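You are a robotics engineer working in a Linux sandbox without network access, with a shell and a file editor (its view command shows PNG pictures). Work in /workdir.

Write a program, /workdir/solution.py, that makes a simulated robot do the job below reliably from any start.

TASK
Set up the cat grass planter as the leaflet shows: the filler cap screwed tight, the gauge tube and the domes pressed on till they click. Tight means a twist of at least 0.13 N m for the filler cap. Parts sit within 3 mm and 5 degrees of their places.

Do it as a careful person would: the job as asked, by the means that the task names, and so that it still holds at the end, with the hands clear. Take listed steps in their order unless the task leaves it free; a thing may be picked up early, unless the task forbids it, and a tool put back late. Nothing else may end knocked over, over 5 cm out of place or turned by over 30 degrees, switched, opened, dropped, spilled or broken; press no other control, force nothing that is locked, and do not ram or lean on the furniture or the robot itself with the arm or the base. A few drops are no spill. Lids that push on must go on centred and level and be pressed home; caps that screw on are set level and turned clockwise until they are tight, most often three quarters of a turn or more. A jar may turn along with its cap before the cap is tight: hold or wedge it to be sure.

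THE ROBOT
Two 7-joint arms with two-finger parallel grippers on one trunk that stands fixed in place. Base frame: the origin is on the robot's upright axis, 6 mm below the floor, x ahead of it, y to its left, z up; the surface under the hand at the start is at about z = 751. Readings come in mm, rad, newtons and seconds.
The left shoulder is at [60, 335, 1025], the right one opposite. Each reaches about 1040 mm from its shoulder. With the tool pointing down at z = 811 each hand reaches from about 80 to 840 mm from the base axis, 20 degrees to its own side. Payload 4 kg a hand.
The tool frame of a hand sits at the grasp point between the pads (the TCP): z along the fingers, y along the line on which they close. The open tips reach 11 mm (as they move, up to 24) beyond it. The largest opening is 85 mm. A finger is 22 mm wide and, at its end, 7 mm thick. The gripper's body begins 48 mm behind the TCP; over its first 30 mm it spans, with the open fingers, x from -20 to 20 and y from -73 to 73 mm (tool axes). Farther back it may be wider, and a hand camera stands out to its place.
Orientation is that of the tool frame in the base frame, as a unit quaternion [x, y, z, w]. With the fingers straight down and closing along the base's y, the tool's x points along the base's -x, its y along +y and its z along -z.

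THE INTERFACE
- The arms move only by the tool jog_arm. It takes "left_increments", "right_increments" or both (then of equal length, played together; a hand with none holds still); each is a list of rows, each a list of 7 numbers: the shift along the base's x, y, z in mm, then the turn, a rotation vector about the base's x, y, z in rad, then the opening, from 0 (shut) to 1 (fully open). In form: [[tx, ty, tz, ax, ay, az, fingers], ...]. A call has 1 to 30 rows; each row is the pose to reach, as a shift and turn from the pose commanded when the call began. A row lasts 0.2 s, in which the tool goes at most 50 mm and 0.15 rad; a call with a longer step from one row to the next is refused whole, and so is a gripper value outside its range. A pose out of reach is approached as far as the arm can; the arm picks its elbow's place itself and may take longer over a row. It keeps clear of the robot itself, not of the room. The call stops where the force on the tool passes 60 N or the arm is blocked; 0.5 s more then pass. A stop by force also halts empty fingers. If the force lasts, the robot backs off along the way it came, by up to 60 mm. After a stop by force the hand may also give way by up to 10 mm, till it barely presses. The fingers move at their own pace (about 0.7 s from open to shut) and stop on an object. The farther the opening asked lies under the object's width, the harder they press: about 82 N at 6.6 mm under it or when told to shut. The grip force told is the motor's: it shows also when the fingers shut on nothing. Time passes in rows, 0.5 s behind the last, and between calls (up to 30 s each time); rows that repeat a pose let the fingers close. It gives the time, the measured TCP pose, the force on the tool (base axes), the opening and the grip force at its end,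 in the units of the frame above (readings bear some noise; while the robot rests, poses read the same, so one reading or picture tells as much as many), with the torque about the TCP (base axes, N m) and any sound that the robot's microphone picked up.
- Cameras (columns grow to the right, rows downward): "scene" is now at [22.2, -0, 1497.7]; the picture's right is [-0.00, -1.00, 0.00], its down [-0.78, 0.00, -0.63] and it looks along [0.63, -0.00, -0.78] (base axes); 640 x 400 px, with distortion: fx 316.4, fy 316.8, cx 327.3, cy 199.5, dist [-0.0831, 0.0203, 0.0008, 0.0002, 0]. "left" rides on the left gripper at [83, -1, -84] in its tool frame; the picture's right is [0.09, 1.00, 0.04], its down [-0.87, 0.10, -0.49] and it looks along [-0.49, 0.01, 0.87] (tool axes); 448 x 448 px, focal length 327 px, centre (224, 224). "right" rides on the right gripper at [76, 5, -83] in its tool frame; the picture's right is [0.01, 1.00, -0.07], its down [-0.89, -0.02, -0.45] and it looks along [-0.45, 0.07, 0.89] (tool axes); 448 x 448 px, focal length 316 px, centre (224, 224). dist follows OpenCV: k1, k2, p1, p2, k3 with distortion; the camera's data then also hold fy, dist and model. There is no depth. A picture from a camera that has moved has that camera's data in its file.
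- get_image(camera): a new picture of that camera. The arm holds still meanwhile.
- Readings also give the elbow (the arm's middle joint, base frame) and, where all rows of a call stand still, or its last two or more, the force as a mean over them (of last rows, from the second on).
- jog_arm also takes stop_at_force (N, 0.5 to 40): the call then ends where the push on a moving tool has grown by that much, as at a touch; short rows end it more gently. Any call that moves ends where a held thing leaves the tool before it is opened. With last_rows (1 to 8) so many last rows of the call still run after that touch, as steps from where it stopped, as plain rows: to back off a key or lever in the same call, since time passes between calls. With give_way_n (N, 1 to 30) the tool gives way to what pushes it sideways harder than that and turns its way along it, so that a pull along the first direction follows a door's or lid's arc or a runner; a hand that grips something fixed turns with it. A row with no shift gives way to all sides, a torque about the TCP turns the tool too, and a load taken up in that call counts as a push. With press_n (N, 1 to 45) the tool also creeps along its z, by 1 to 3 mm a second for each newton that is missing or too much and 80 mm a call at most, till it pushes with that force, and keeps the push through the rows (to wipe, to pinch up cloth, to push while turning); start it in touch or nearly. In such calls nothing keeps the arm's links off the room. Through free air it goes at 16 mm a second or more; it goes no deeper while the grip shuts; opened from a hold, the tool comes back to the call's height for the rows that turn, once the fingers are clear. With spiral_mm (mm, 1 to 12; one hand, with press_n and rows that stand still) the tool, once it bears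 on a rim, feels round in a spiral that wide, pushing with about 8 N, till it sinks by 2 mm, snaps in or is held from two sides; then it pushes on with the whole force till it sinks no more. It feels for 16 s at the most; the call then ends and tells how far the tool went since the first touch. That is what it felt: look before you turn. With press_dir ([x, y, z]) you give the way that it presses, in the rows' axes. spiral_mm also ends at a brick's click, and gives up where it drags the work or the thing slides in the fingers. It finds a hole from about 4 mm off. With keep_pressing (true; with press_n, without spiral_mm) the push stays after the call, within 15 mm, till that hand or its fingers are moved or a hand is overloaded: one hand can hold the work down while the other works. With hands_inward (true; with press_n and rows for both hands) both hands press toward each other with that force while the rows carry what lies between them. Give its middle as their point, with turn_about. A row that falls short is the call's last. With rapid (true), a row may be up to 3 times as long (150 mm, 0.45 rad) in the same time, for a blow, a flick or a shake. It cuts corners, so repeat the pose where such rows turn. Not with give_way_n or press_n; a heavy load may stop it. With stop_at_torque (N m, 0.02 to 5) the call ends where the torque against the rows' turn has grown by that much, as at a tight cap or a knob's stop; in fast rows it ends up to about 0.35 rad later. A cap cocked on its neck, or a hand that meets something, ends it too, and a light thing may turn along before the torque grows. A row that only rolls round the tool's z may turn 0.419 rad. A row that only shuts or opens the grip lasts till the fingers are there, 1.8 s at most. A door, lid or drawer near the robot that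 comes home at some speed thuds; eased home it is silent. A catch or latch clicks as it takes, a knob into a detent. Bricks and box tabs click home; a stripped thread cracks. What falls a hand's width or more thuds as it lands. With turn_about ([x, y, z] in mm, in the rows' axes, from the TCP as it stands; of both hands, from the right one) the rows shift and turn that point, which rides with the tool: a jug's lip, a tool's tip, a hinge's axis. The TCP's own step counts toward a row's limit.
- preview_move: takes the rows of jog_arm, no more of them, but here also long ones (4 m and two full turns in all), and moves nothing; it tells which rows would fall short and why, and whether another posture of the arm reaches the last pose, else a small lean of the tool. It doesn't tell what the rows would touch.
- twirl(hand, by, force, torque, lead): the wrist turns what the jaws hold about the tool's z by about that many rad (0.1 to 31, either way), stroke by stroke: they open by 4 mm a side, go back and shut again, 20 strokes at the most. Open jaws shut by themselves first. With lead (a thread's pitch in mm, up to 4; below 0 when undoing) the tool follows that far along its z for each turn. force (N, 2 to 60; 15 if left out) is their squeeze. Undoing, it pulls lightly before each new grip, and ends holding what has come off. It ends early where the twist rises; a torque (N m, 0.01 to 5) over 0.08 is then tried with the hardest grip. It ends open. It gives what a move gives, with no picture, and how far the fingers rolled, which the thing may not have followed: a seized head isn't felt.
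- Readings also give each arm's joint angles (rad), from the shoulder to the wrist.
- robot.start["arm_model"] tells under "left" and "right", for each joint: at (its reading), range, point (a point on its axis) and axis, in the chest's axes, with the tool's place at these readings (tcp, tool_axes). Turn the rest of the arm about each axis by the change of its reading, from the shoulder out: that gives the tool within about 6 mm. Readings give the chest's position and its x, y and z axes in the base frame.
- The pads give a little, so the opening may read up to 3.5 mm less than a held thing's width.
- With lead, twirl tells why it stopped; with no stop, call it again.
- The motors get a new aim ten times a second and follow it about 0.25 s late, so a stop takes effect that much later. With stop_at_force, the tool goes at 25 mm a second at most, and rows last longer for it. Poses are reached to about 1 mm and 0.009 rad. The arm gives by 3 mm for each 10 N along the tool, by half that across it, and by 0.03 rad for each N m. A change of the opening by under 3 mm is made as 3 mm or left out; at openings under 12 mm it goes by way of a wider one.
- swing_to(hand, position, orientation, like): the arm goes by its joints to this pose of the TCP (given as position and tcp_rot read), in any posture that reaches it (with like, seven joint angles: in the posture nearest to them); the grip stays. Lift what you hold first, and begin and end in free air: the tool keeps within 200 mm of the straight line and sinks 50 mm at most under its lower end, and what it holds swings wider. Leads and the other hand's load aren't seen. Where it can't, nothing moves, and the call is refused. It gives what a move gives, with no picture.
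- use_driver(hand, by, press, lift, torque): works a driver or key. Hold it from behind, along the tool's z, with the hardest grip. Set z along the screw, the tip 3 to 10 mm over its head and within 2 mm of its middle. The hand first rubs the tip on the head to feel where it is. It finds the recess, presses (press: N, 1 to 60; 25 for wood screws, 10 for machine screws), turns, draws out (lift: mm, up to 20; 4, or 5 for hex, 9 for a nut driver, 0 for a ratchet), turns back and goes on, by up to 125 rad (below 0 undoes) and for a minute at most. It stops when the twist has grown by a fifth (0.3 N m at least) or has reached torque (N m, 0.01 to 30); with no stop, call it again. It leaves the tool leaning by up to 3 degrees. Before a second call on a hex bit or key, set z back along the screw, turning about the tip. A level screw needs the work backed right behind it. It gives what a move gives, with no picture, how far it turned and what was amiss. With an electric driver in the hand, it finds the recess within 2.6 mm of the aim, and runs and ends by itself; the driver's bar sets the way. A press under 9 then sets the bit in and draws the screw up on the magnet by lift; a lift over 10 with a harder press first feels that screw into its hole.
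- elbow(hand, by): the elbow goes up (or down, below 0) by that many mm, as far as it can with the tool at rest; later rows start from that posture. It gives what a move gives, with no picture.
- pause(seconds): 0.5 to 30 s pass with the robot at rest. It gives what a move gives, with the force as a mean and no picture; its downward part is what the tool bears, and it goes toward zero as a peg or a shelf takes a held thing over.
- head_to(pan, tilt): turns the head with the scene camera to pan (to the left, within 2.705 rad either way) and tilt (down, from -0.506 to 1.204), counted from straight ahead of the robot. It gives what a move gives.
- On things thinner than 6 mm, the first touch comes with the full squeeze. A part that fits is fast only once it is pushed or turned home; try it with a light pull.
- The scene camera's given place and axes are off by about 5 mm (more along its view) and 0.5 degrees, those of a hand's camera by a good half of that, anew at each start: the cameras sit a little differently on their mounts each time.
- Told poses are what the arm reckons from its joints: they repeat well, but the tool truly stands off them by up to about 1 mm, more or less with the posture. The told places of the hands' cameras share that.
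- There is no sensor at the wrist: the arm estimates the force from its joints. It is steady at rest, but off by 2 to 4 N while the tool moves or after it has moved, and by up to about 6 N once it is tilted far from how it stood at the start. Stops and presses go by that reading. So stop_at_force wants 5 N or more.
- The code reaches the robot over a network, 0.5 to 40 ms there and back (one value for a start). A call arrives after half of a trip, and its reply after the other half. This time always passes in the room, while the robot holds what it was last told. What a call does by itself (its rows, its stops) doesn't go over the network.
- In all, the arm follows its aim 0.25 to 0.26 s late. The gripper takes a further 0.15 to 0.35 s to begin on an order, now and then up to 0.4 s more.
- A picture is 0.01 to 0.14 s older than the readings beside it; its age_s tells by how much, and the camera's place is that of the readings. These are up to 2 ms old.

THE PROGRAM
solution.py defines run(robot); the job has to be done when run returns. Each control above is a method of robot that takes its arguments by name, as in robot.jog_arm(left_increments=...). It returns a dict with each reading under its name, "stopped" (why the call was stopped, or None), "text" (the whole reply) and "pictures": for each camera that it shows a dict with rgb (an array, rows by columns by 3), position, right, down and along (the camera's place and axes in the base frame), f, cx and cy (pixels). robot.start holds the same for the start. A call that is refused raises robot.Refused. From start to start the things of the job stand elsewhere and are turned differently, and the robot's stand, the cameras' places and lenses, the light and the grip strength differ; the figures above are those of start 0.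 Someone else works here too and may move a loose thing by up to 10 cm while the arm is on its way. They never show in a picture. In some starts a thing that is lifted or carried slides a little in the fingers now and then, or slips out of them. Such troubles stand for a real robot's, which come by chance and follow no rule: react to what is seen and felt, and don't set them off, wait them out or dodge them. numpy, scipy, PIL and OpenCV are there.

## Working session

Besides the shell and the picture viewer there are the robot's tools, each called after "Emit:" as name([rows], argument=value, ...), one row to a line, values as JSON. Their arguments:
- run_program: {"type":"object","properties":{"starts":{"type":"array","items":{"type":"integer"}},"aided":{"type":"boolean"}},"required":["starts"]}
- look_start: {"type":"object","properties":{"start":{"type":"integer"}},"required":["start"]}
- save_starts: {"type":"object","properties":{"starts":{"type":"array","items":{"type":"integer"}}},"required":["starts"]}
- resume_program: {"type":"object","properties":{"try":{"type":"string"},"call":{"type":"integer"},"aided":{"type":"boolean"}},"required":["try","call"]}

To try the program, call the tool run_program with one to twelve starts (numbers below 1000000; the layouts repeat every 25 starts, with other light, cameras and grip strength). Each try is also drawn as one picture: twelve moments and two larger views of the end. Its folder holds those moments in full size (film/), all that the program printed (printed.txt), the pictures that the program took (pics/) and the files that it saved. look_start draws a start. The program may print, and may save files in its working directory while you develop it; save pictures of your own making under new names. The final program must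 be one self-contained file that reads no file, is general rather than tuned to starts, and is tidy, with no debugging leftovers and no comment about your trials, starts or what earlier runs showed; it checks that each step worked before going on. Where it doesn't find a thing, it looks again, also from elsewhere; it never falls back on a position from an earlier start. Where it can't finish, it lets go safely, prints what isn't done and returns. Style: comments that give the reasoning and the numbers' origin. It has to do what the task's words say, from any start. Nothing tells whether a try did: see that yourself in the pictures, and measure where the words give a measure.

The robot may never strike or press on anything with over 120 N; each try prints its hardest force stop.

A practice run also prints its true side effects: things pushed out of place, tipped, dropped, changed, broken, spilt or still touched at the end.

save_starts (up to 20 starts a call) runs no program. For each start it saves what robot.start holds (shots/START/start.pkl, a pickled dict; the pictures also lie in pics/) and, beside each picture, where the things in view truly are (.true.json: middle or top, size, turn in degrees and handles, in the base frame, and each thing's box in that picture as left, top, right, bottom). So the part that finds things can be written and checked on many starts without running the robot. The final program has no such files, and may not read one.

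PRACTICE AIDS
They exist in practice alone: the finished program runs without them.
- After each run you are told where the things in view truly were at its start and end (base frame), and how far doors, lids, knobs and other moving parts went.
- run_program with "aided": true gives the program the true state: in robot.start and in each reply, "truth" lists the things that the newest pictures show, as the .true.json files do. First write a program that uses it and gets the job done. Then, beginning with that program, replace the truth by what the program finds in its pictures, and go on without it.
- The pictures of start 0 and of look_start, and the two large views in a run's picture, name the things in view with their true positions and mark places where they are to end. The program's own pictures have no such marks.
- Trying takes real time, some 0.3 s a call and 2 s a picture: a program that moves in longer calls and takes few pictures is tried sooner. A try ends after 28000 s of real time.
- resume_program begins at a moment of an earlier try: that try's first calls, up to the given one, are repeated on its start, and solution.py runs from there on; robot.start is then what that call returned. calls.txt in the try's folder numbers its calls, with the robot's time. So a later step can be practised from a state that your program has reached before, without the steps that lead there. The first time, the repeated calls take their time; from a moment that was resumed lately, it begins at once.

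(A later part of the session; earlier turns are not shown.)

Emit:
run_program(starts=[357,358,359,360,361,362,363,364,365,366,367,368])

```text
start 357: the program ran to its end; ended at 751 s after 366 calls; force stops 0; side effects: none; picture: runs/037_start357/film.png
truly, at the start (base frame, mm): level float middle [586.0, -29.0, 785.0], turned 39.0 degrees; bamboo deck middle [618.0, 178.0, 760.0], turned -86.0 degrees; seed pot middle [621.0, 453.0, 774.0], turned -36.0 degrees; seeded peat pellet middle [642.0, -83.0, 778.0], turned 29.0 degrees; seed pot middle [743.0, 551.0, 774.0], turned -58.0 degrees; seeded peat pellet middle [787.0, -135.0, 778.0], turned 56.0 degrees; seed pot middle [564.0, 527.0, 774.0], turned -8.0 degrees; seeded peat pellet middle [648.0, -226.0, 778.0], turned 75.0 degrees; filler cap middle [649.0, 363.0, 754.0], turned -160.0 degrees; gauge tube middle [600.0, -230.0, 758.0], turned 77.0 degrees; sprouting dome middle [732.0, 405.0, 762.0], turned -71.0 degrees; sprouting dome middle [565.0, 442.0, 762.0], turned 89.0 degrees; sprouting dome middle [729.0, -223.0, 762.0], turned -142.0 degrees; grass trough middle [735.0, 162.0, 776.0], turned -89.0 degrees; planter work board middle [735.0, 162.0, 747.0], turned -89.0 degrees
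truly, at the end (base frame, mm): level float middle [737.0, 50.0, 793.0], turned 89.0 degrees; bamboo deck middle [735.0, 164.0, 815.0], turned -89.0 degrees; seed pot middle [734.0, 227.0, 808.0], turned -126.0 degrees; seeded peat pellet middle [734.0, 227.0, 816.0], turned 45.0 degrees; seed pot middle [735.0, 165.0, 808.0], turned -103.0 degrees; seeded peat pellet middle [735.0, 102.0, 816.0], turned 52.0 degrees; seed pot middle [735.0, 102.0, 808.0], turned -9.0 degrees; seeded peat pellet middle [735.0, 165.0, 816.0], turned 165.0 degrees; filler cap middle [733.0, 281.0, 828.0], turned -115.0 degrees; gauge tube middle [737.0, 50.0, 837.0], turned -139.0 degrees; sprouting dome middle [734.0, 227.0, 849.0], turned -91.0 degrees; sprouting dome middle [735.0, 165.0, 849.0], turned -46.0 degrees; sprouting dome middle [735.0, 102.0, 849.0], turned -81.0 degrees
dome on the orange pot: it slipped out of the fingers
The planter is set up.

start 358: the program ran to its end; ended at 692 s after 330 calls; force stops 0; side effects: none; picture: runs/037_start358/film.png
truly, at the start (base frame, mm): level float middle [542.0, -26.0, 785.0], turned 109.0 degrees; bamboo deck middle [536.0, 174.0, 760.0], turned 103.0 degrees; seed pot middle [620.0, 400.0, 775.0], turned 71.0 degrees; seeded peat pellet middle [662.0, -36.0, 779.0], turned -123.0 degrees; seed pot middle [520.0, 554.0, 775.0], turned -71.0 degrees; seeded peat pellet middle [613.0, -204.0, 779.0], turned -120.0 degrees; seed pot middle [593.0, 463.0, 775.0], turned 61.0 degrees; seeded peat pellet middle [659.0, -191.0, 779.0], turned -127.0 degrees; filler cap middle [471.0, 383.0, 754.0], turned -142.0 degrees; gauge tube middle [732.0, -70.0, 758.0], turned -113.0 degrees; sprouting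 dome middle [535.0, 408.0, 763.0], turned 34.0 degrees; sprouting dome middle [441.0, 548.0, 763.0], turned 25.0 degrees; sprouting dome middle [689.0, -111.0, 763.0], turned -54.0 degrees; grass trough middle [657.0, 205.0, 776.0], turned -80.0 degrees; planter work board middle [657.0, 205.0, 747.0], turned -80.0 degrees
truly, at the end (base frame, mm): level float middle [678.0, 93.0, 793.0], turned 124.0 degrees; bamboo deck middle [659.0, 206.0, 815.0], turned -80.0 degrees; seed pot middle [648.0, 267.0, 809.0], turned 57.0 degrees; seeded peat pellet middle [649.0, 267.0, 817.0], turned -63.0 degrees; seed pot middle [660.0, 205.0, 809.0], turned -146.0 degrees; seeded peat pellet middle [670.0, 145.0, 817.0], turned -120.0 degrees; seed pot middle [670.0, 145.0, 809.0], turned -40.0 degrees; seeded peat pellet middle [660.0, 206.0, 817.0], turned -171.0 degrees; filler cap middle [639.0, 321.0, 829.0], turned -23.0 degrees; gauge tube middle [679.0, 93.0, 838.0], turned -93.0 degrees; sprouting dome middle [648.0, 267.0, 850.0], turned 19.0 degrees; sprouting dome middle [660.0, 205.0, 850.0], turned -61.0 degrees; sprouting dome middle [670.0, 145.0, 850.0], turned -43.0 degrees
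dome on the green pot: it slipped out of the fingers
The planter is set up.

start 359: the program ran to its end; ended at 704 s after 343 calls; force stops 0; side effects: none; picture: runs/037_start359/film.png
truly, at the start (base frame, mm): level float middle [763.0, -117.0, 791.0], turned -128.0 degrees; bamboo deck middle [587.0, 99.0, 766.0], turned 101.0 degrees; seed pot middle [686.0, 399.0, 781.0], turned 142.0 degrees; seeded peat pellet middle [635.0, -69.0, 785.0], turned -42.0 degrees; seed pot middle [608.0, 529.0, 781.0], turned 158.0 degrees; seeded peat pellet middle [647.0, -233.0, 785.0], turned -53.0 degrees; seed pot middle [671.0, 343.0, 781.0], turned -103.0 degrees; seeded peat pellet middle [742.0, -219.0, 785.0], turned -77.0 degrees; filler cap middle [517.0, 492.0, 760.0], turned -31.0 degrees; gauge tube middle [574.0, -185.0, 764.0], turned -78.0 degrees; sprouting dome middle [604.0, 368.0, 769.0], turned -114.0 degrees; sprouting dome middle [689.0, 485.0, 769.0], turned 126.0 degrees; sprouting dome middle [570.0, -270.0, 769.0], turned 139.0 degrees; grass trough middle [697.0, 127.0, 782.0], turned -85.0 degrees; planter work board middle [697.0, 127.0, 753.0], turned -85.0 degrees
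truly, at the end (base frame, mm): level float middle [705.0, 13.0, 799.0], turned -114.0 degrees; bamboo deck middle [697.0, 128.0, 821.0], turned -86.0 degrees; seed pot middle [694.0, 189.0, 815.0], turned 52.0 degrees; seeded peat pellet middle [693.0, 189.0, 823.0], turned -12.0 degrees; seed pot middle [698.0, 128.0, 815.0], turned 67.0 degrees; seeded peat pellet middle [702.0, 66.0, 823.0], turned -66.0 degrees; seed pot middle [702.0, 66.0, 815.0], turned -147.0 degrees; seeded peat pellet middle [698.0, 128.0, 823.0], turned -122.0 degrees; filler cap middle [690.0, 244.0, 835.0], turned -63.0 degrees; gauge tube middle [705.0, 14.0, 844.0], turned 177.0 degrees; sprouting dome middle [698.0, 128.0, 856.0], turned -99.0 degrees; sprouting dome middle [694.0, 189.0, 856.0], turned 95.0 degrees; sprouting dome middle [702.0, 66.0, 856.0], turned -100.0 degrees
The planter is set up.

start 360: the program ran to its end; ended at 709 s after 343 calls; force stops 0; side effects: none; picture: runs/037_start360/film.png
truly, at the start (base frame, mm): level float middle [694.0, -149.0, 784.0], turned 123.0 degrees; bamboo deck middle [579.0, 112.0, 759.0], turned 88.0 degrees; seed pot middle [630.0, 325.0, 773.0], turned 58.0 degrees; seeded peat pellet middle [619.0, -139.0, 777.0], turned 156.0 degrees; seed pot middle [731.0, 359.0, 773.0], turned -100.0 degrees; seeded peat pellet middle [562.0, -336.0, 769.0], turned 169.0 degrees; seed pot middle [572.0, 363.0, 773.0], turned 45.0 degrees; seeded peat pellet middle [679.0, -224.0, 777.0], turned -75.0 degrees; filler cap middle [544.0, 309.0, 753.0], turned 100.0 degrees; gauge tube middle [657.0, -303.0, 757.0], turned 61.0 degrees; sprouting dome middle [704.0, 435.0, 761.0], turned -29.0 degrees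; sprouting dome middle [538.0, 451.0, 761.0], turned 24.0 degrees; sprouting dome middle [549.0, -268.0, 761.0], turned -133.0 degrees; grass trough middle [698.0, 94.0, 775.0], turned -89.0 degrees; planter work board middle [698.0, 94.0, 746.0], turned -89.0 degrees
truly, at the end (base frame, mm): level float middle [701.0, -21.0, 792.0], turned 137.0 degrees; bamboo deck middle [700.0, 93.0, 814.0], turned -89.0 degrees; seed pot middle [700.0, 155.0, 807.0], turned 58.0 degrees; seeded peat pellet middle [700.0, 154.0, 815.0], turned 155.0 degrees; seed pot middle [701.0, 93.0, 807.0], turned -145.0 degrees; seeded peat pellet middle [701.0, 31.0, 815.0], turned -70.0 degrees; seed pot middle [701.0, 31.0, 807.0], turned -77.0 degrees; seeded peat pellet middle [701.0, 93.0, 815.0], turned -75.0 degrees; filler cap middle [699.0, 210.0, 827.0], turned -5.0 degrees; gauge tube middle [702.0, -21.0, 836.0], turned -151.0 degrees; sprouting dome middle [700.0, 155.0, 848.0], turned -59.0 degrees; sprouting dome middle [701.0, 31.0, 848.0], turned 56.0 degrees; sprouting dome middle [701.0, 93.0, 848.0], turned -178.0 degrees
The planter is set up.

start 361: the program ran to its end; ended at 862 s after 403 calls; force stops 0; side effects: none; picture: runs/037_start361/film.png
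truly, at the start (base frame, mm): level float middle [699.0, -172.0, 796.0], turned 125.0 degrees; bamboo deck middle [623.0, 44.0, 771.0], turned 88.0 degrees; seed pot middle [700.0, 239.0, 785.0], turned 175.0 degrees; seeded peat pellet middle [734.0, -188.0, 789.0], turned -142.0 degrees; seed pot middle [817.0, 250.0, 785.0], turned 33.0 degrees; seeded peat pellet middle [695.0, -296.0, 789.0], turned 95.0 degrees; seed pot middle [692.0, 319.0, 785.0], turned 3.0 degrees; seeded peat pellet middle [630.0, -377.0, 789.0], turned -46.0 degrees; filler cap middle [744.0, 384.0, 765.0], turned -102.0 degrees; gauge tube middle [549.0, -374.0, 769.0], turned 152.0 degrees; sprouting dome middle [626.0, 295.0, 773.0], turned -145.0 degrees; sprouting dome middle [677.0, 413.0, 773.0], turned -100.0 degrees; sprouting dome middle [583.0, -224.0, 773.0], turned -146.0 degrees; grass trough middle [744.0, 10.0, 787.0], turned -98.0 degrees; planter work board middle [744.0, 10.0, 758.0], turned -98.0 degrees
truly, at the end (base frame, mm): level float middle [730.0, -103.0, 804.0], turned 140.0 degrees; bamboo deck middle [746.0, 10.0, 826.0], turned -98.0 degrees; seed pot middle [755.0, 71.0, 819.0], turned 175.0 degrees; seeded peat pellet middle [754.0, 71.0, 827.0], turned -157.0 degrees; seed pot middle [747.0, 10.0, 819.0], turned -56.0 degrees; seeded peat pellet middle [746.0, 10.0, 827.0], turned 140.0 degrees; seed pot middle [738.0, -51.0, 819.0], turned 1.0 degrees; seeded peat pellet middle [739.0, -51.0, 827.0], turned 58.0 degrees; filler cap middle [762.0, 126.0, 839.0], turned -73.0 degrees; gauge tube middle [731.0, -103.0, 848.0], turned 103.0 degrees; sprouting dome middle [738.0, -51.0, 860.0], turned 95.0 degrees; sprouting dome middle [755.0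, 71.0, 860.0], turned -70.0 degrees; sprouting dome middle [747.0, 10.0, 860.0], turned 154.0 degrees
The planter is set up.

start 362: the program ran to its end; ended at 614 s after 310 calls; force stops 0; side effects: none; picture: runs/037_start362/film.png
truly, at the start (base frame, mm): level float middle [587.0, -55.0, 791.0], turned -144.0 degrees; bamboo deck middle [559.0, 234.0, 766.0], turned -67.0 degrees; seed pot middle [514.0, 599.0, 780.0], turned -122.0 degrees; seeded peat pellet middle [708.0, 66.0, 784.0], turned 31.0 degrees; seed pot middle [627.0, 673.0, 780.0], turned -44.0 degrees; seeded peat pellet middle [767.0, -60.0, 784.0], turned 103.0 degrees; seed pot middle [545.0, 478.0, 780.0], turned -67.0 degrees; seeded peat pellet middle [739.0, -90.0, 784.0], turned 132.0 degrees; filler cap middle [563.0, 576.0, 760.0], turned 25.0 degrees; gauge tube middle [618.0, -31.0, 769.0], turned -42.0 degrees; sprouting dome middle [657.0, 550.0, 768.0], turned -143.0 degrees; sprouting dome middle [433.0, 649.0, 768.0], turned 147.0 degrees; sprouting dome middle [625.0, -90.0, 768.0], turned -124.0 degrees; grass trough middle [672.0, 290.0, 782.0], turned -76.0 degrees; planter work board middle [672.0, 290.0, 753.0], turned -76.0 degrees
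truly, at the end (base frame, mm): level float middle [699.0, 180.0, 799.0], turned -131.0 degrees; bamboo deck middle [672.0, 290.0, 821.0], turned -76.0 degrees; seed pot middle [658.0, 351.0, 814.0], turned 178.0 degrees; seeded peat pellet middle [657.0, 351.0, 822.0], turned 46.0 degrees; seed pot middle [671.0, 291.0, 814.0], turned -104.0 degrees; seeded peat pellet middle [688.0, 231.0, 822.0], turned 88.0 degrees; seed pot middle [688.0, 231.0, 814.0], turned -112.0 degrees; seeded peat pellet middle [672.0, 291.0, 822.0], turned 161.0 degrees; filler cap middle [644.0, 404.0, 834.0], turned 55.0 degrees; gauge tube middle [700.0, 180.0, 843.0], turned -11.0 degrees; sprouting dome middle [658.0, 351.0, 855.0], turned -158.0 degrees; sprouting dome middle [688.0, 231.0, 855.0], turned 71.0 degrees; sprouting dome middle [671.0, 291.0, 855.0], turned -140.0 degrees; grass trough middle [672.0, 290.0, 782.0], turned -76.0 degrees
The planter is set up.

start 363: the program ran to its end; ended at 652 s after 319 calls; force stops 0; side effects: none; picture: runs/037_start363/film.png
truly, at the start (base frame, mm): level float middle [617.0, -81.0, 798.0], turned 104.0 degrees; bamboo deck middle [571.0, 97.0, 773.0], turned 91.0 degrees; seed pot middle [530.0, 296.0, 787.0], turned -79.0 degrees; seeded peat pellet middle [774.0, -83.0, 791.0], turned 2.0 degrees; seed pot middle [601.0, 462.0, 787.0], turned 142.0 degrees; seeded peat pellet middle [784.0, -162.0, 791.0], turned 11.0 degrees; seed pot middle [703.0, 331.0, 787.0], turned -20.0 degrees; seeded peat pellet middle [638.0, -182.0, 791.0], turned -48.0 degrees; filler cap middle [709.0, 444.0, 767.0], turned -144.0 degrees; gauge tube middle [600.0, -297.0, 771.0], turned -27.0 degrees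; sprouting dome middle [547.0, 421.0, 775.0], turned -163.0 degrees; sprouting dome middle [536.0, 494.0, 775.0], turned -70.0 degrees; sprouting dome middle [780.0, -255.0, 775.0], turned 39.0 degrees; grass trough middle [702.0, 115.0, 789.0], turned -83.0 degrees; planter work board middle [702.0, 115.0, 760.0], turned -83.0 degrees
truly, at the end (base frame, mm): level float middle [717.0, 3.0, 806.0], turned 90.0 degrees; bamboo deck middle [704.0, 115.0, 828.0], turned -83.0 degrees; seed pot middle [696.0, 177.0, 821.0], turned -49.0 degrees; seeded peat pellet middle [695.0, 177.0, 829.0], turned 61.0 degrees; seed pot middle [704.0, 116.0, 821.0], turned 125.0 degrees; seeded peat pellet middle [704.0, 115.0, 829.0], turned 56.0 degrees; seed pot middle [713.0, 54.0, 821.0], turned -20.0 degrees; seeded peat pellet middle [712.0, 54.0, 829.0], turned -33.0 degrees; filler cap middle [689.0, 231.0, 841.0], turned -175.0 degrees; gauge tube middle [718.0, 2.0, 851.0], turned -132.0 degrees; sprouting dome middle [704.0, 116.0, 863.0], turned 61.0 degrees; sprouting dome middle [696.0, 177.0, 863.0], turned -130.0 degrees; sprouting dome middle [713.0, 54.0, 863.0], turned 114.0 degrees
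The planter is set up.

start 364: the program ran to its end; ended at 722 s after 343 calls; force stops 0; side effects: none; picture: runs/037_start364/film.png
truly, at the start (base frame, mm): level float middle [700.0, -147.0, 786.0], turned 50.0 degrees; bamboo deck middle [577.0, 140.0, 761.0], turned -99.0 degrees; seed pot middle [742.0, 455.0, 775.0], turned -119.0 degrees; seeded peat pellet middle [725.0, -81.0, 779.0], turned -2.0 degrees; seed pot middle [790.0, 366.0, 775.0], turned -155.0 degrees; seeded peat pellet middle [626.0, -156.0, 779.0], turned -3.0 degrees; seed pot middle [712.0, 342.0, 775.0], turned 150.0 degrees; seeded peat pellet middle [737.0, -286.0, 779.0], turned -48.0 degrees; filler cap middle [605.0, 476.0, 755.0], turned 86.0 degrees; gauge tube middle [574.0, -152.0, 759.0], turned -79.0 degrees; sprouting dome middle [552.0, 390.0, 760.0], turned -111.0 degrees; sprouting dome middle [756.0, 519.0, 763.0], turned -74.0 degrees; sprouting dome middle [584.0, -231.0, 763.0], turned -85.0 degrees; grass trough middle [735.0, 111.0, 777.0], turned -91.0 degrees; planter work board middle [735.0, 111.0, 748.0], turned -91.0 degrees
truly, at the end (base frame, mm): level float middle [731.0, -4.0, 794.0], turned 82.0 degrees; bamboo deck middle [735.0, 110.0, 816.0], turned -91.0 degrees; seed pot middle [737.0, 170.0, 809.0], turned -179.0 degrees; seeded peat pellet middle [735.0, 111.0, 817.0], turned -53.0 degrees; seed pot middle [735.0, 111.0, 809.0], turned 145.0 degrees; seeded peat pellet middle [736.0, 170.0, 817.0], turned 28.0 degrees; seed pot middle [733.0, 47.0, 809.0], turned 41.0 degrees; seeded peat pellet middle [733.0, 46.0, 817.0], turned 56.0 degrees; filler cap middle [738.0, 227.0, 829.0], turned 116.0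 degrees; gauge tube middle [732.0, -4.0, 838.0], turned -153.0 degrees; sprouting dome middle [733.0, 47.0, 850.0], turned 71.0 degrees; sprouting dome middle [735.0, 111.0, 850.0], turned -178.0 degrees; sprouting dome middle [737.0, 170.0, 850.0], turned -54.0 degrees
The planter is set up.

start 365: the program ran to its end; ended at 713 s after 342 calls; force stops 0; side effects: none; picture: runs/037_start365/film.png
truly, at the start (base frame, mm): level float middle [624.0, -86.0, 798.0], turned 12.0 degrees; bamboo deck middle [550.0, 135.0, 773.0], turned 100.0 degrees; seed pot middle [620.0, 534.0, 788.0], turned -14.0 degrees; seeded peat pellet middle [740.0, -20.0, 792.0], turned 107.0 degrees; seed pot middle [579.0, 436.0, 788.0], turned 105.0 degrees; seeded peat pellet middle [701.0, -155.0, 792.0], turned 131.0 degrees; seed pot middle [592.0, 340.0, 788.0], turned 21.0 degrees; seeded peat pellet middle [746.0, -261.0, 784.0], turned -75.0 degrees; filler cap middle [473.0, 398.0, 767.0], turned -158.0 degrees; gauge tube middle [629.0, -155.0, 771.0], turned -43.0 degrees; sprouting dome middle [559.0, 507.0, 776.0], turned 142.0 degrees; sprouting dome middle [471.0, 498.0, 776.0], turned -54.0 degrees; sprouting dome middle [599.0, -231.0, 776.0], turned 72.0 degrees; grass trough middle [678.0, 162.0, 789.0], turned -80.0 degrees; planter work board middle [678.0, 162.0, 760.0], turned -80.0 degrees
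truly, at the end (base frame, mm): level float middle [699.0, 50.0, 806.0], turned 12.0 degrees; bamboo deck middle [680.0, 162.0, 828.0], turned -80.0 degrees; seed pot middle [670.0, 224.0, 822.0], turned -74.0 degrees; seeded peat pellet middle [670.0, 224.0, 830.0], turned 107.0 degrees; seed pot middle [679.0, 163.0, 822.0], turned -8.0 degrees; seeded peat pellet middle [679.0, 163.0, 830.0], turned 132.0 degrees; seed pot middle [691.0, 101.0, 822.0], turned 20.0 degrees; seeded peat pellet middle [690.0, 101.0, 830.0], turned 46.0 degrees; filler cap middle [659.0, 278.0, 842.0], turned -53.0 degrees; gauge tube middle [700.0, 50.0, 851.0], turned -153.0 degrees; sprouting dome middle [670.0, 224.0, 863.0], turned 112.0 degrees; sprouting dome middle [679.0, 163.0, 863.0], turned 155.0 degrees; sprouting dome middle [691.0, 101.0, 863.0], turned 26.0 degrees
The planter is set up.

start 366: the program ran to its end; ended at 596 s after 291 calls; force stops 0; side effects: none; picture: runs/037_start366/film.png
truly, at the start (base frame, mm): level float middle [551.0, -112.0, 797.0], turned 30.0 degrees; bamboo deck middle [573.0, 164.0, 772.0], turned -82.0 degrees; seed pot middle [677.0, 393.0, 787.0], turned -144.0 degrees; seeded peat pellet middle [722.0, -68.0, 791.0], turned 57.0 degrees; seed pot middle [720.0, 510.0, 787.0], turned 116.0 degrees; seeded peat pellet middle [689.0, -149.0, 791.0], turned 159.0 degrees; seed pot middle [764.0, 356.0, 787.0], turned 143.0 degrees; seeded peat pellet middle [722.0, -233.0, 791.0], turned -130.0 degrees; filler cap middle [652.0, 530.0, 766.0], turned 145.0 degrees; gauge tube middle [588.0, -164.0, 776.0], turned -102.0 degrees; sprouting dome middle [591.0, 451.0, 775.0], turned 119.0 degrees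; sprouting dome middle [784.0, 415.0, 775.0], turned -58.0 degrees; sprouting dome middle [684.0, -269.0, 775.0], turned -164.0 degrees; grass trough middle [723.0, 123.0, 788.0], turned -94.0 degrees; planter work board middle [723.0, 123.0, 759.0], turned -94.0 degrees
truly, at the end (base frame, mm): level float middle [716.0, 9.0, 805.0], turned 74.0 degrees; bamboo deck middle [724.0, 122.0, 827.0], turned -94.0 degrees; seed pot middle [728.0, 184.0, 821.0], turned 155.0 degrees; seeded peat pellet middle [724.0, 122.0, 829.0], turned 42.0 degrees; seed pot middle [725.0, 122.0, 821.0], turned 71.0 degrees; seeded peat pellet middle [728.0, 183.0, 829.0], turned -157.0 degrees; seed pot middle [721.0, 61.0, 821.0], turned 53.0 degrees; seeded peat pellet middle [721.0, 62.0, 829.0], turned -131.0 degrees; filler cap middle [732.0, 239.0, 841.0], turned 115.0 degrees; gauge tube middle [717.0, 8.0, 850.0], turned -73.0 degrees; sprouting dome middle [725.0, 122.0, 862.0], turned 119.0 degrees; sprouting dome middle [728.0, 184.0, 862.0], turned -58.0 degrees; sprouting dome middle [721.0, 61.0, 862.0], turned -74.0 degrees
The planter is set up.

start 367: the program ran to its end; ended at 769 s after 370 calls; force stops 0; side effects: none; picture: runs/037_start367/film.png
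truly, at the start (base frame, mm): level float middle [582.0, -74.0, 790.0], turned -47.0 degrees; bamboo deck middle [617.0, 100.0, 765.0], turned 99.0 degrees; seed pot middle [722.0, 503.0, 780.0], turned 160.0 degrees; seeded peat pellet middle [580.0, -115.0, 784.0], turned 50.0 degrees; seed pot middle [685.0, 315.0, 780.0], turned 178.0 degrees; seeded peat pellet middle [711.0, -200.0, 784.0], turned 74.0 degrees; seed pot middle [736.0, 442.0, 780.0], turned 105.0 degrees; seeded peat pellet middle [673.0, -264.0, 784.0], turned -112.0 degrees; filler cap middle [741.0, 348.0, 759.0], turned 4.0 degrees; gauge tube middle [768.0, -221.0, 763.0], turned -52.0 degrees; sprouting dome middle [612.0, 411.0, 768.0], turned 115.0 degrees; sprouting dome middle [604.0, 329.0, 768.0], turned 135.0 degrees; sprouting dome middle [612.0, -315.0, 764.0], turned 140.0 degrees; grass trough middle [745.0, 113.0, 781.0], turned -91.0 degrees; planter work board middle [745.0, 113.0, 752.0], turned -91.0 degrees
truly, at the end (base frame, mm): level float middle [743.0, 0.0, 798.0], turned -3.0 degrees; bamboo deck middle [746.0, 114.0, 820.0], turned -92.0 degrees; seed pot middle [749.0, 176.0, 814.0], turned 130.0 degrees; seeded peat pellet middle [748.0, 176.0, 822.0], turned 51.0 degrees; seed pot middle [747.0, 115.0, 814.0], turned 73.0 degrees; seeded peat pellet middle [744.0, 53.0, 822.0], turned 72.0 degrees; seed pot middle [744.0, 52.0, 814.0], turned 15.0 degrees; seeded peat pellet middle [747.0, 114.0, 822.0], turned -37.0 degrees; filler cap middle [750.0, 231.0, 833.0], turned -27.0 degrees; gauge tube middle [743.0, 0.0, 843.0], turned -104.0 degrees; sprouting dome middle [749.0, 176.0, 855.0], turned 145.0 degrees; sprouting dome middle [747.0, 115.0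, 855.0], turned 136.0 degrees; sprouting dome middle [744.0, 52.0, 855.0], turned -26.0 degrees
The planter is set up.

start 368: the program ran to its end; ended at 689 s after 336 calls; force stops 0; side effects: none; picture: runs/037_start368/film.png
truly, at the start (base frame, mm): level float middle [593.0, -230.0, 801.0], turned -121.0 degrees; bamboo deck middle [590.0, -31.0, 776.0], turned 71.0 degrees; seed pot middle [718.0, 214.0, 791.0], turned -133.0 degrees; seeded peat pellet middle [477.0, -297.0, 795.0], turned 153.0 degrees; seed pot middle [642.0, 313.0, 791.0], turned 38.0 degrees; seeded peat pellet middle [671.0, -378.0, 795.0], turned 31.0 degrees; seed pot middle [829.0, 280.0, 791.0], turned 71.0 degrees; seeded peat pellet middle [465.0, -415.0, 795.0], turned -58.0 degrees; filler cap middle [781.0, 213.0, 770.0], turned 65.0 degrees; gauge tube middle [666.0, -434.0, 774.0], turned 16.0 degrees; sprouting dome middle [761.0, 310.0, 779.0], turned -120.0 degrees; sprouting dome middle [601.0, 173.0, 779.0], turned 160.0 degrees; sprouting dome middle [524.0, -296.0, 779.0], turned -122.0 degrees; grass trough middle [701.0, -71.0, 792.0], turned -103.0 degrees; planter work board middle [701.0, -71.0, 763.0], turned -103.0 degrees
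truly, at the end (base frame, mm): level float middle [676.0, -182.0, 809.0], turned -88.0 degrees; bamboo deck middle [703.0, -71.0, 831.0], turned -103.0 degrees; seed pot middle [716.0, -10.0, 825.0], turned -147.0 degrees; seeded peat pellet middle [689.0, -131.0, 833.0], turned -177.0 degrees; seed pot middle [702.0, -72.0, 825.0], turned 23.0 degrees; seeded peat pellet middle [716.0, -10.0, 833.0], turned 105.0 degrees; seed pot middle [689.0, -131.0, 825.0], turned -18.0 degrees; seeded peat pellet middle [702.0, -72.0, 833.0], turned 48.0 degrees; filler cap middle [729.0, 43.0, 845.0], turned 35.0 degrees; gauge tube middle [676.0, -182.0, 854.0], turned 140.0 degrees; sprouting dome middle [689.0, -131.0, 866.0], turned 120.0 degrees; sprouting dome middle [716.0, -10.0, 866.0], turned 145.0 degrees; sprouting dome middle [702.0, -72.0, 866.0], turned -17.0 degrees; tea towel middle [625.0, 743.0, 891.0], its own corners [[488.0, 892.0, 889.0], [489.0, 887.0, 890.0], [495.0, 887.0, 892.0], [500.0, 885.0, 894.0]], 27% lying open; ironing board middle [527.0, 764.0, 447.0], turned -13.0 degrees
The planter is set up.
```

```bash
cd /workdir && cmp solution.py bak/final_037.py && echo same && wc -l solution.py && ls runs | tail -14 && ls runs/037_start357 && cat runs/037_start357/printed.txt | tail -20 && sed -n 1,60p solution.py
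```

```text
same
1936 solution.py
036_start355
036_start356
037_start357
037_start358
037_start359
037_start360
037_start361
037_start362
037_start363
037_start364
037_start365
037_start366
037_start367
037_start368
calls.txt
film
film.png
pics
printed.txt
solution.py
dome on the orange pot: it slipped out of the fingers
The planter is set up.
"""Sets up the cat grass planter in the leaflet's order: float, deck, filler cap, gauge tube,
then the three pots, their pellets and their domes.

The head's camera finds the trough. The hands' cameras, calibrated on their own fingers and on the
trough, find each part by laying its outline on the edges in the picture. A planner weighs both hands
and many grasps by the room that they leave; a part that lies or leans is first put right on the board.
A part counts as set in only if it was felt to go down as far as its seat lets it. The cap is turned
until its twist shows it to be tight; the tube and the domes are pressed until they are heard to click.

Lengths are in mm, angles in rad and forces in N, in the base frame unless something else is said.
"""
from collections import namedtuple
from functools import lru_cache
from itertools import islice, product

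import cv2
import numpy as np
from scipy.spatial.transform import Rotation

rad = np.radians
UP = np.array([0.0, 0.0, 1.0])
UPRIGHT = 0.07      # the lean up to which a part counts as standing: 4 degrees, within the task's 5


class Trouble(Exception):
    """A step went wrong in a way that a fresh look and a new attempt may mend."""


def unit(v):
    return np.asarray(v, float) / np.linalg.norm(v, axis=-1, keepdims=True)


def turn(rotvec):
    """The rotation matrix of a rotation vector."""
    return Rotation.from_rotvec(rotvec).as_matrix()


def wrap(angle):
    return (angle + np.pi) % (2 * np.pi) - np.pi


def heading(v):
    return np.arctan2(v[1], v[0])


def level(angle):
    """The level unit vector with this heading."""
    return np.array([np.cos(angle), np.sin(angle), 0.0])


class Pose:
    """A rigid placement: p is the origin, the columns of R are the axes."""

    def __init__(self, p, R=np.eye(3)):
        self.p, self.R = np.array(p, float), np.array(R, float)

    @staticmethod
    def along(p, axis):
        """The pose at p whose z points along the axis."""
        z = unit(axis)
```

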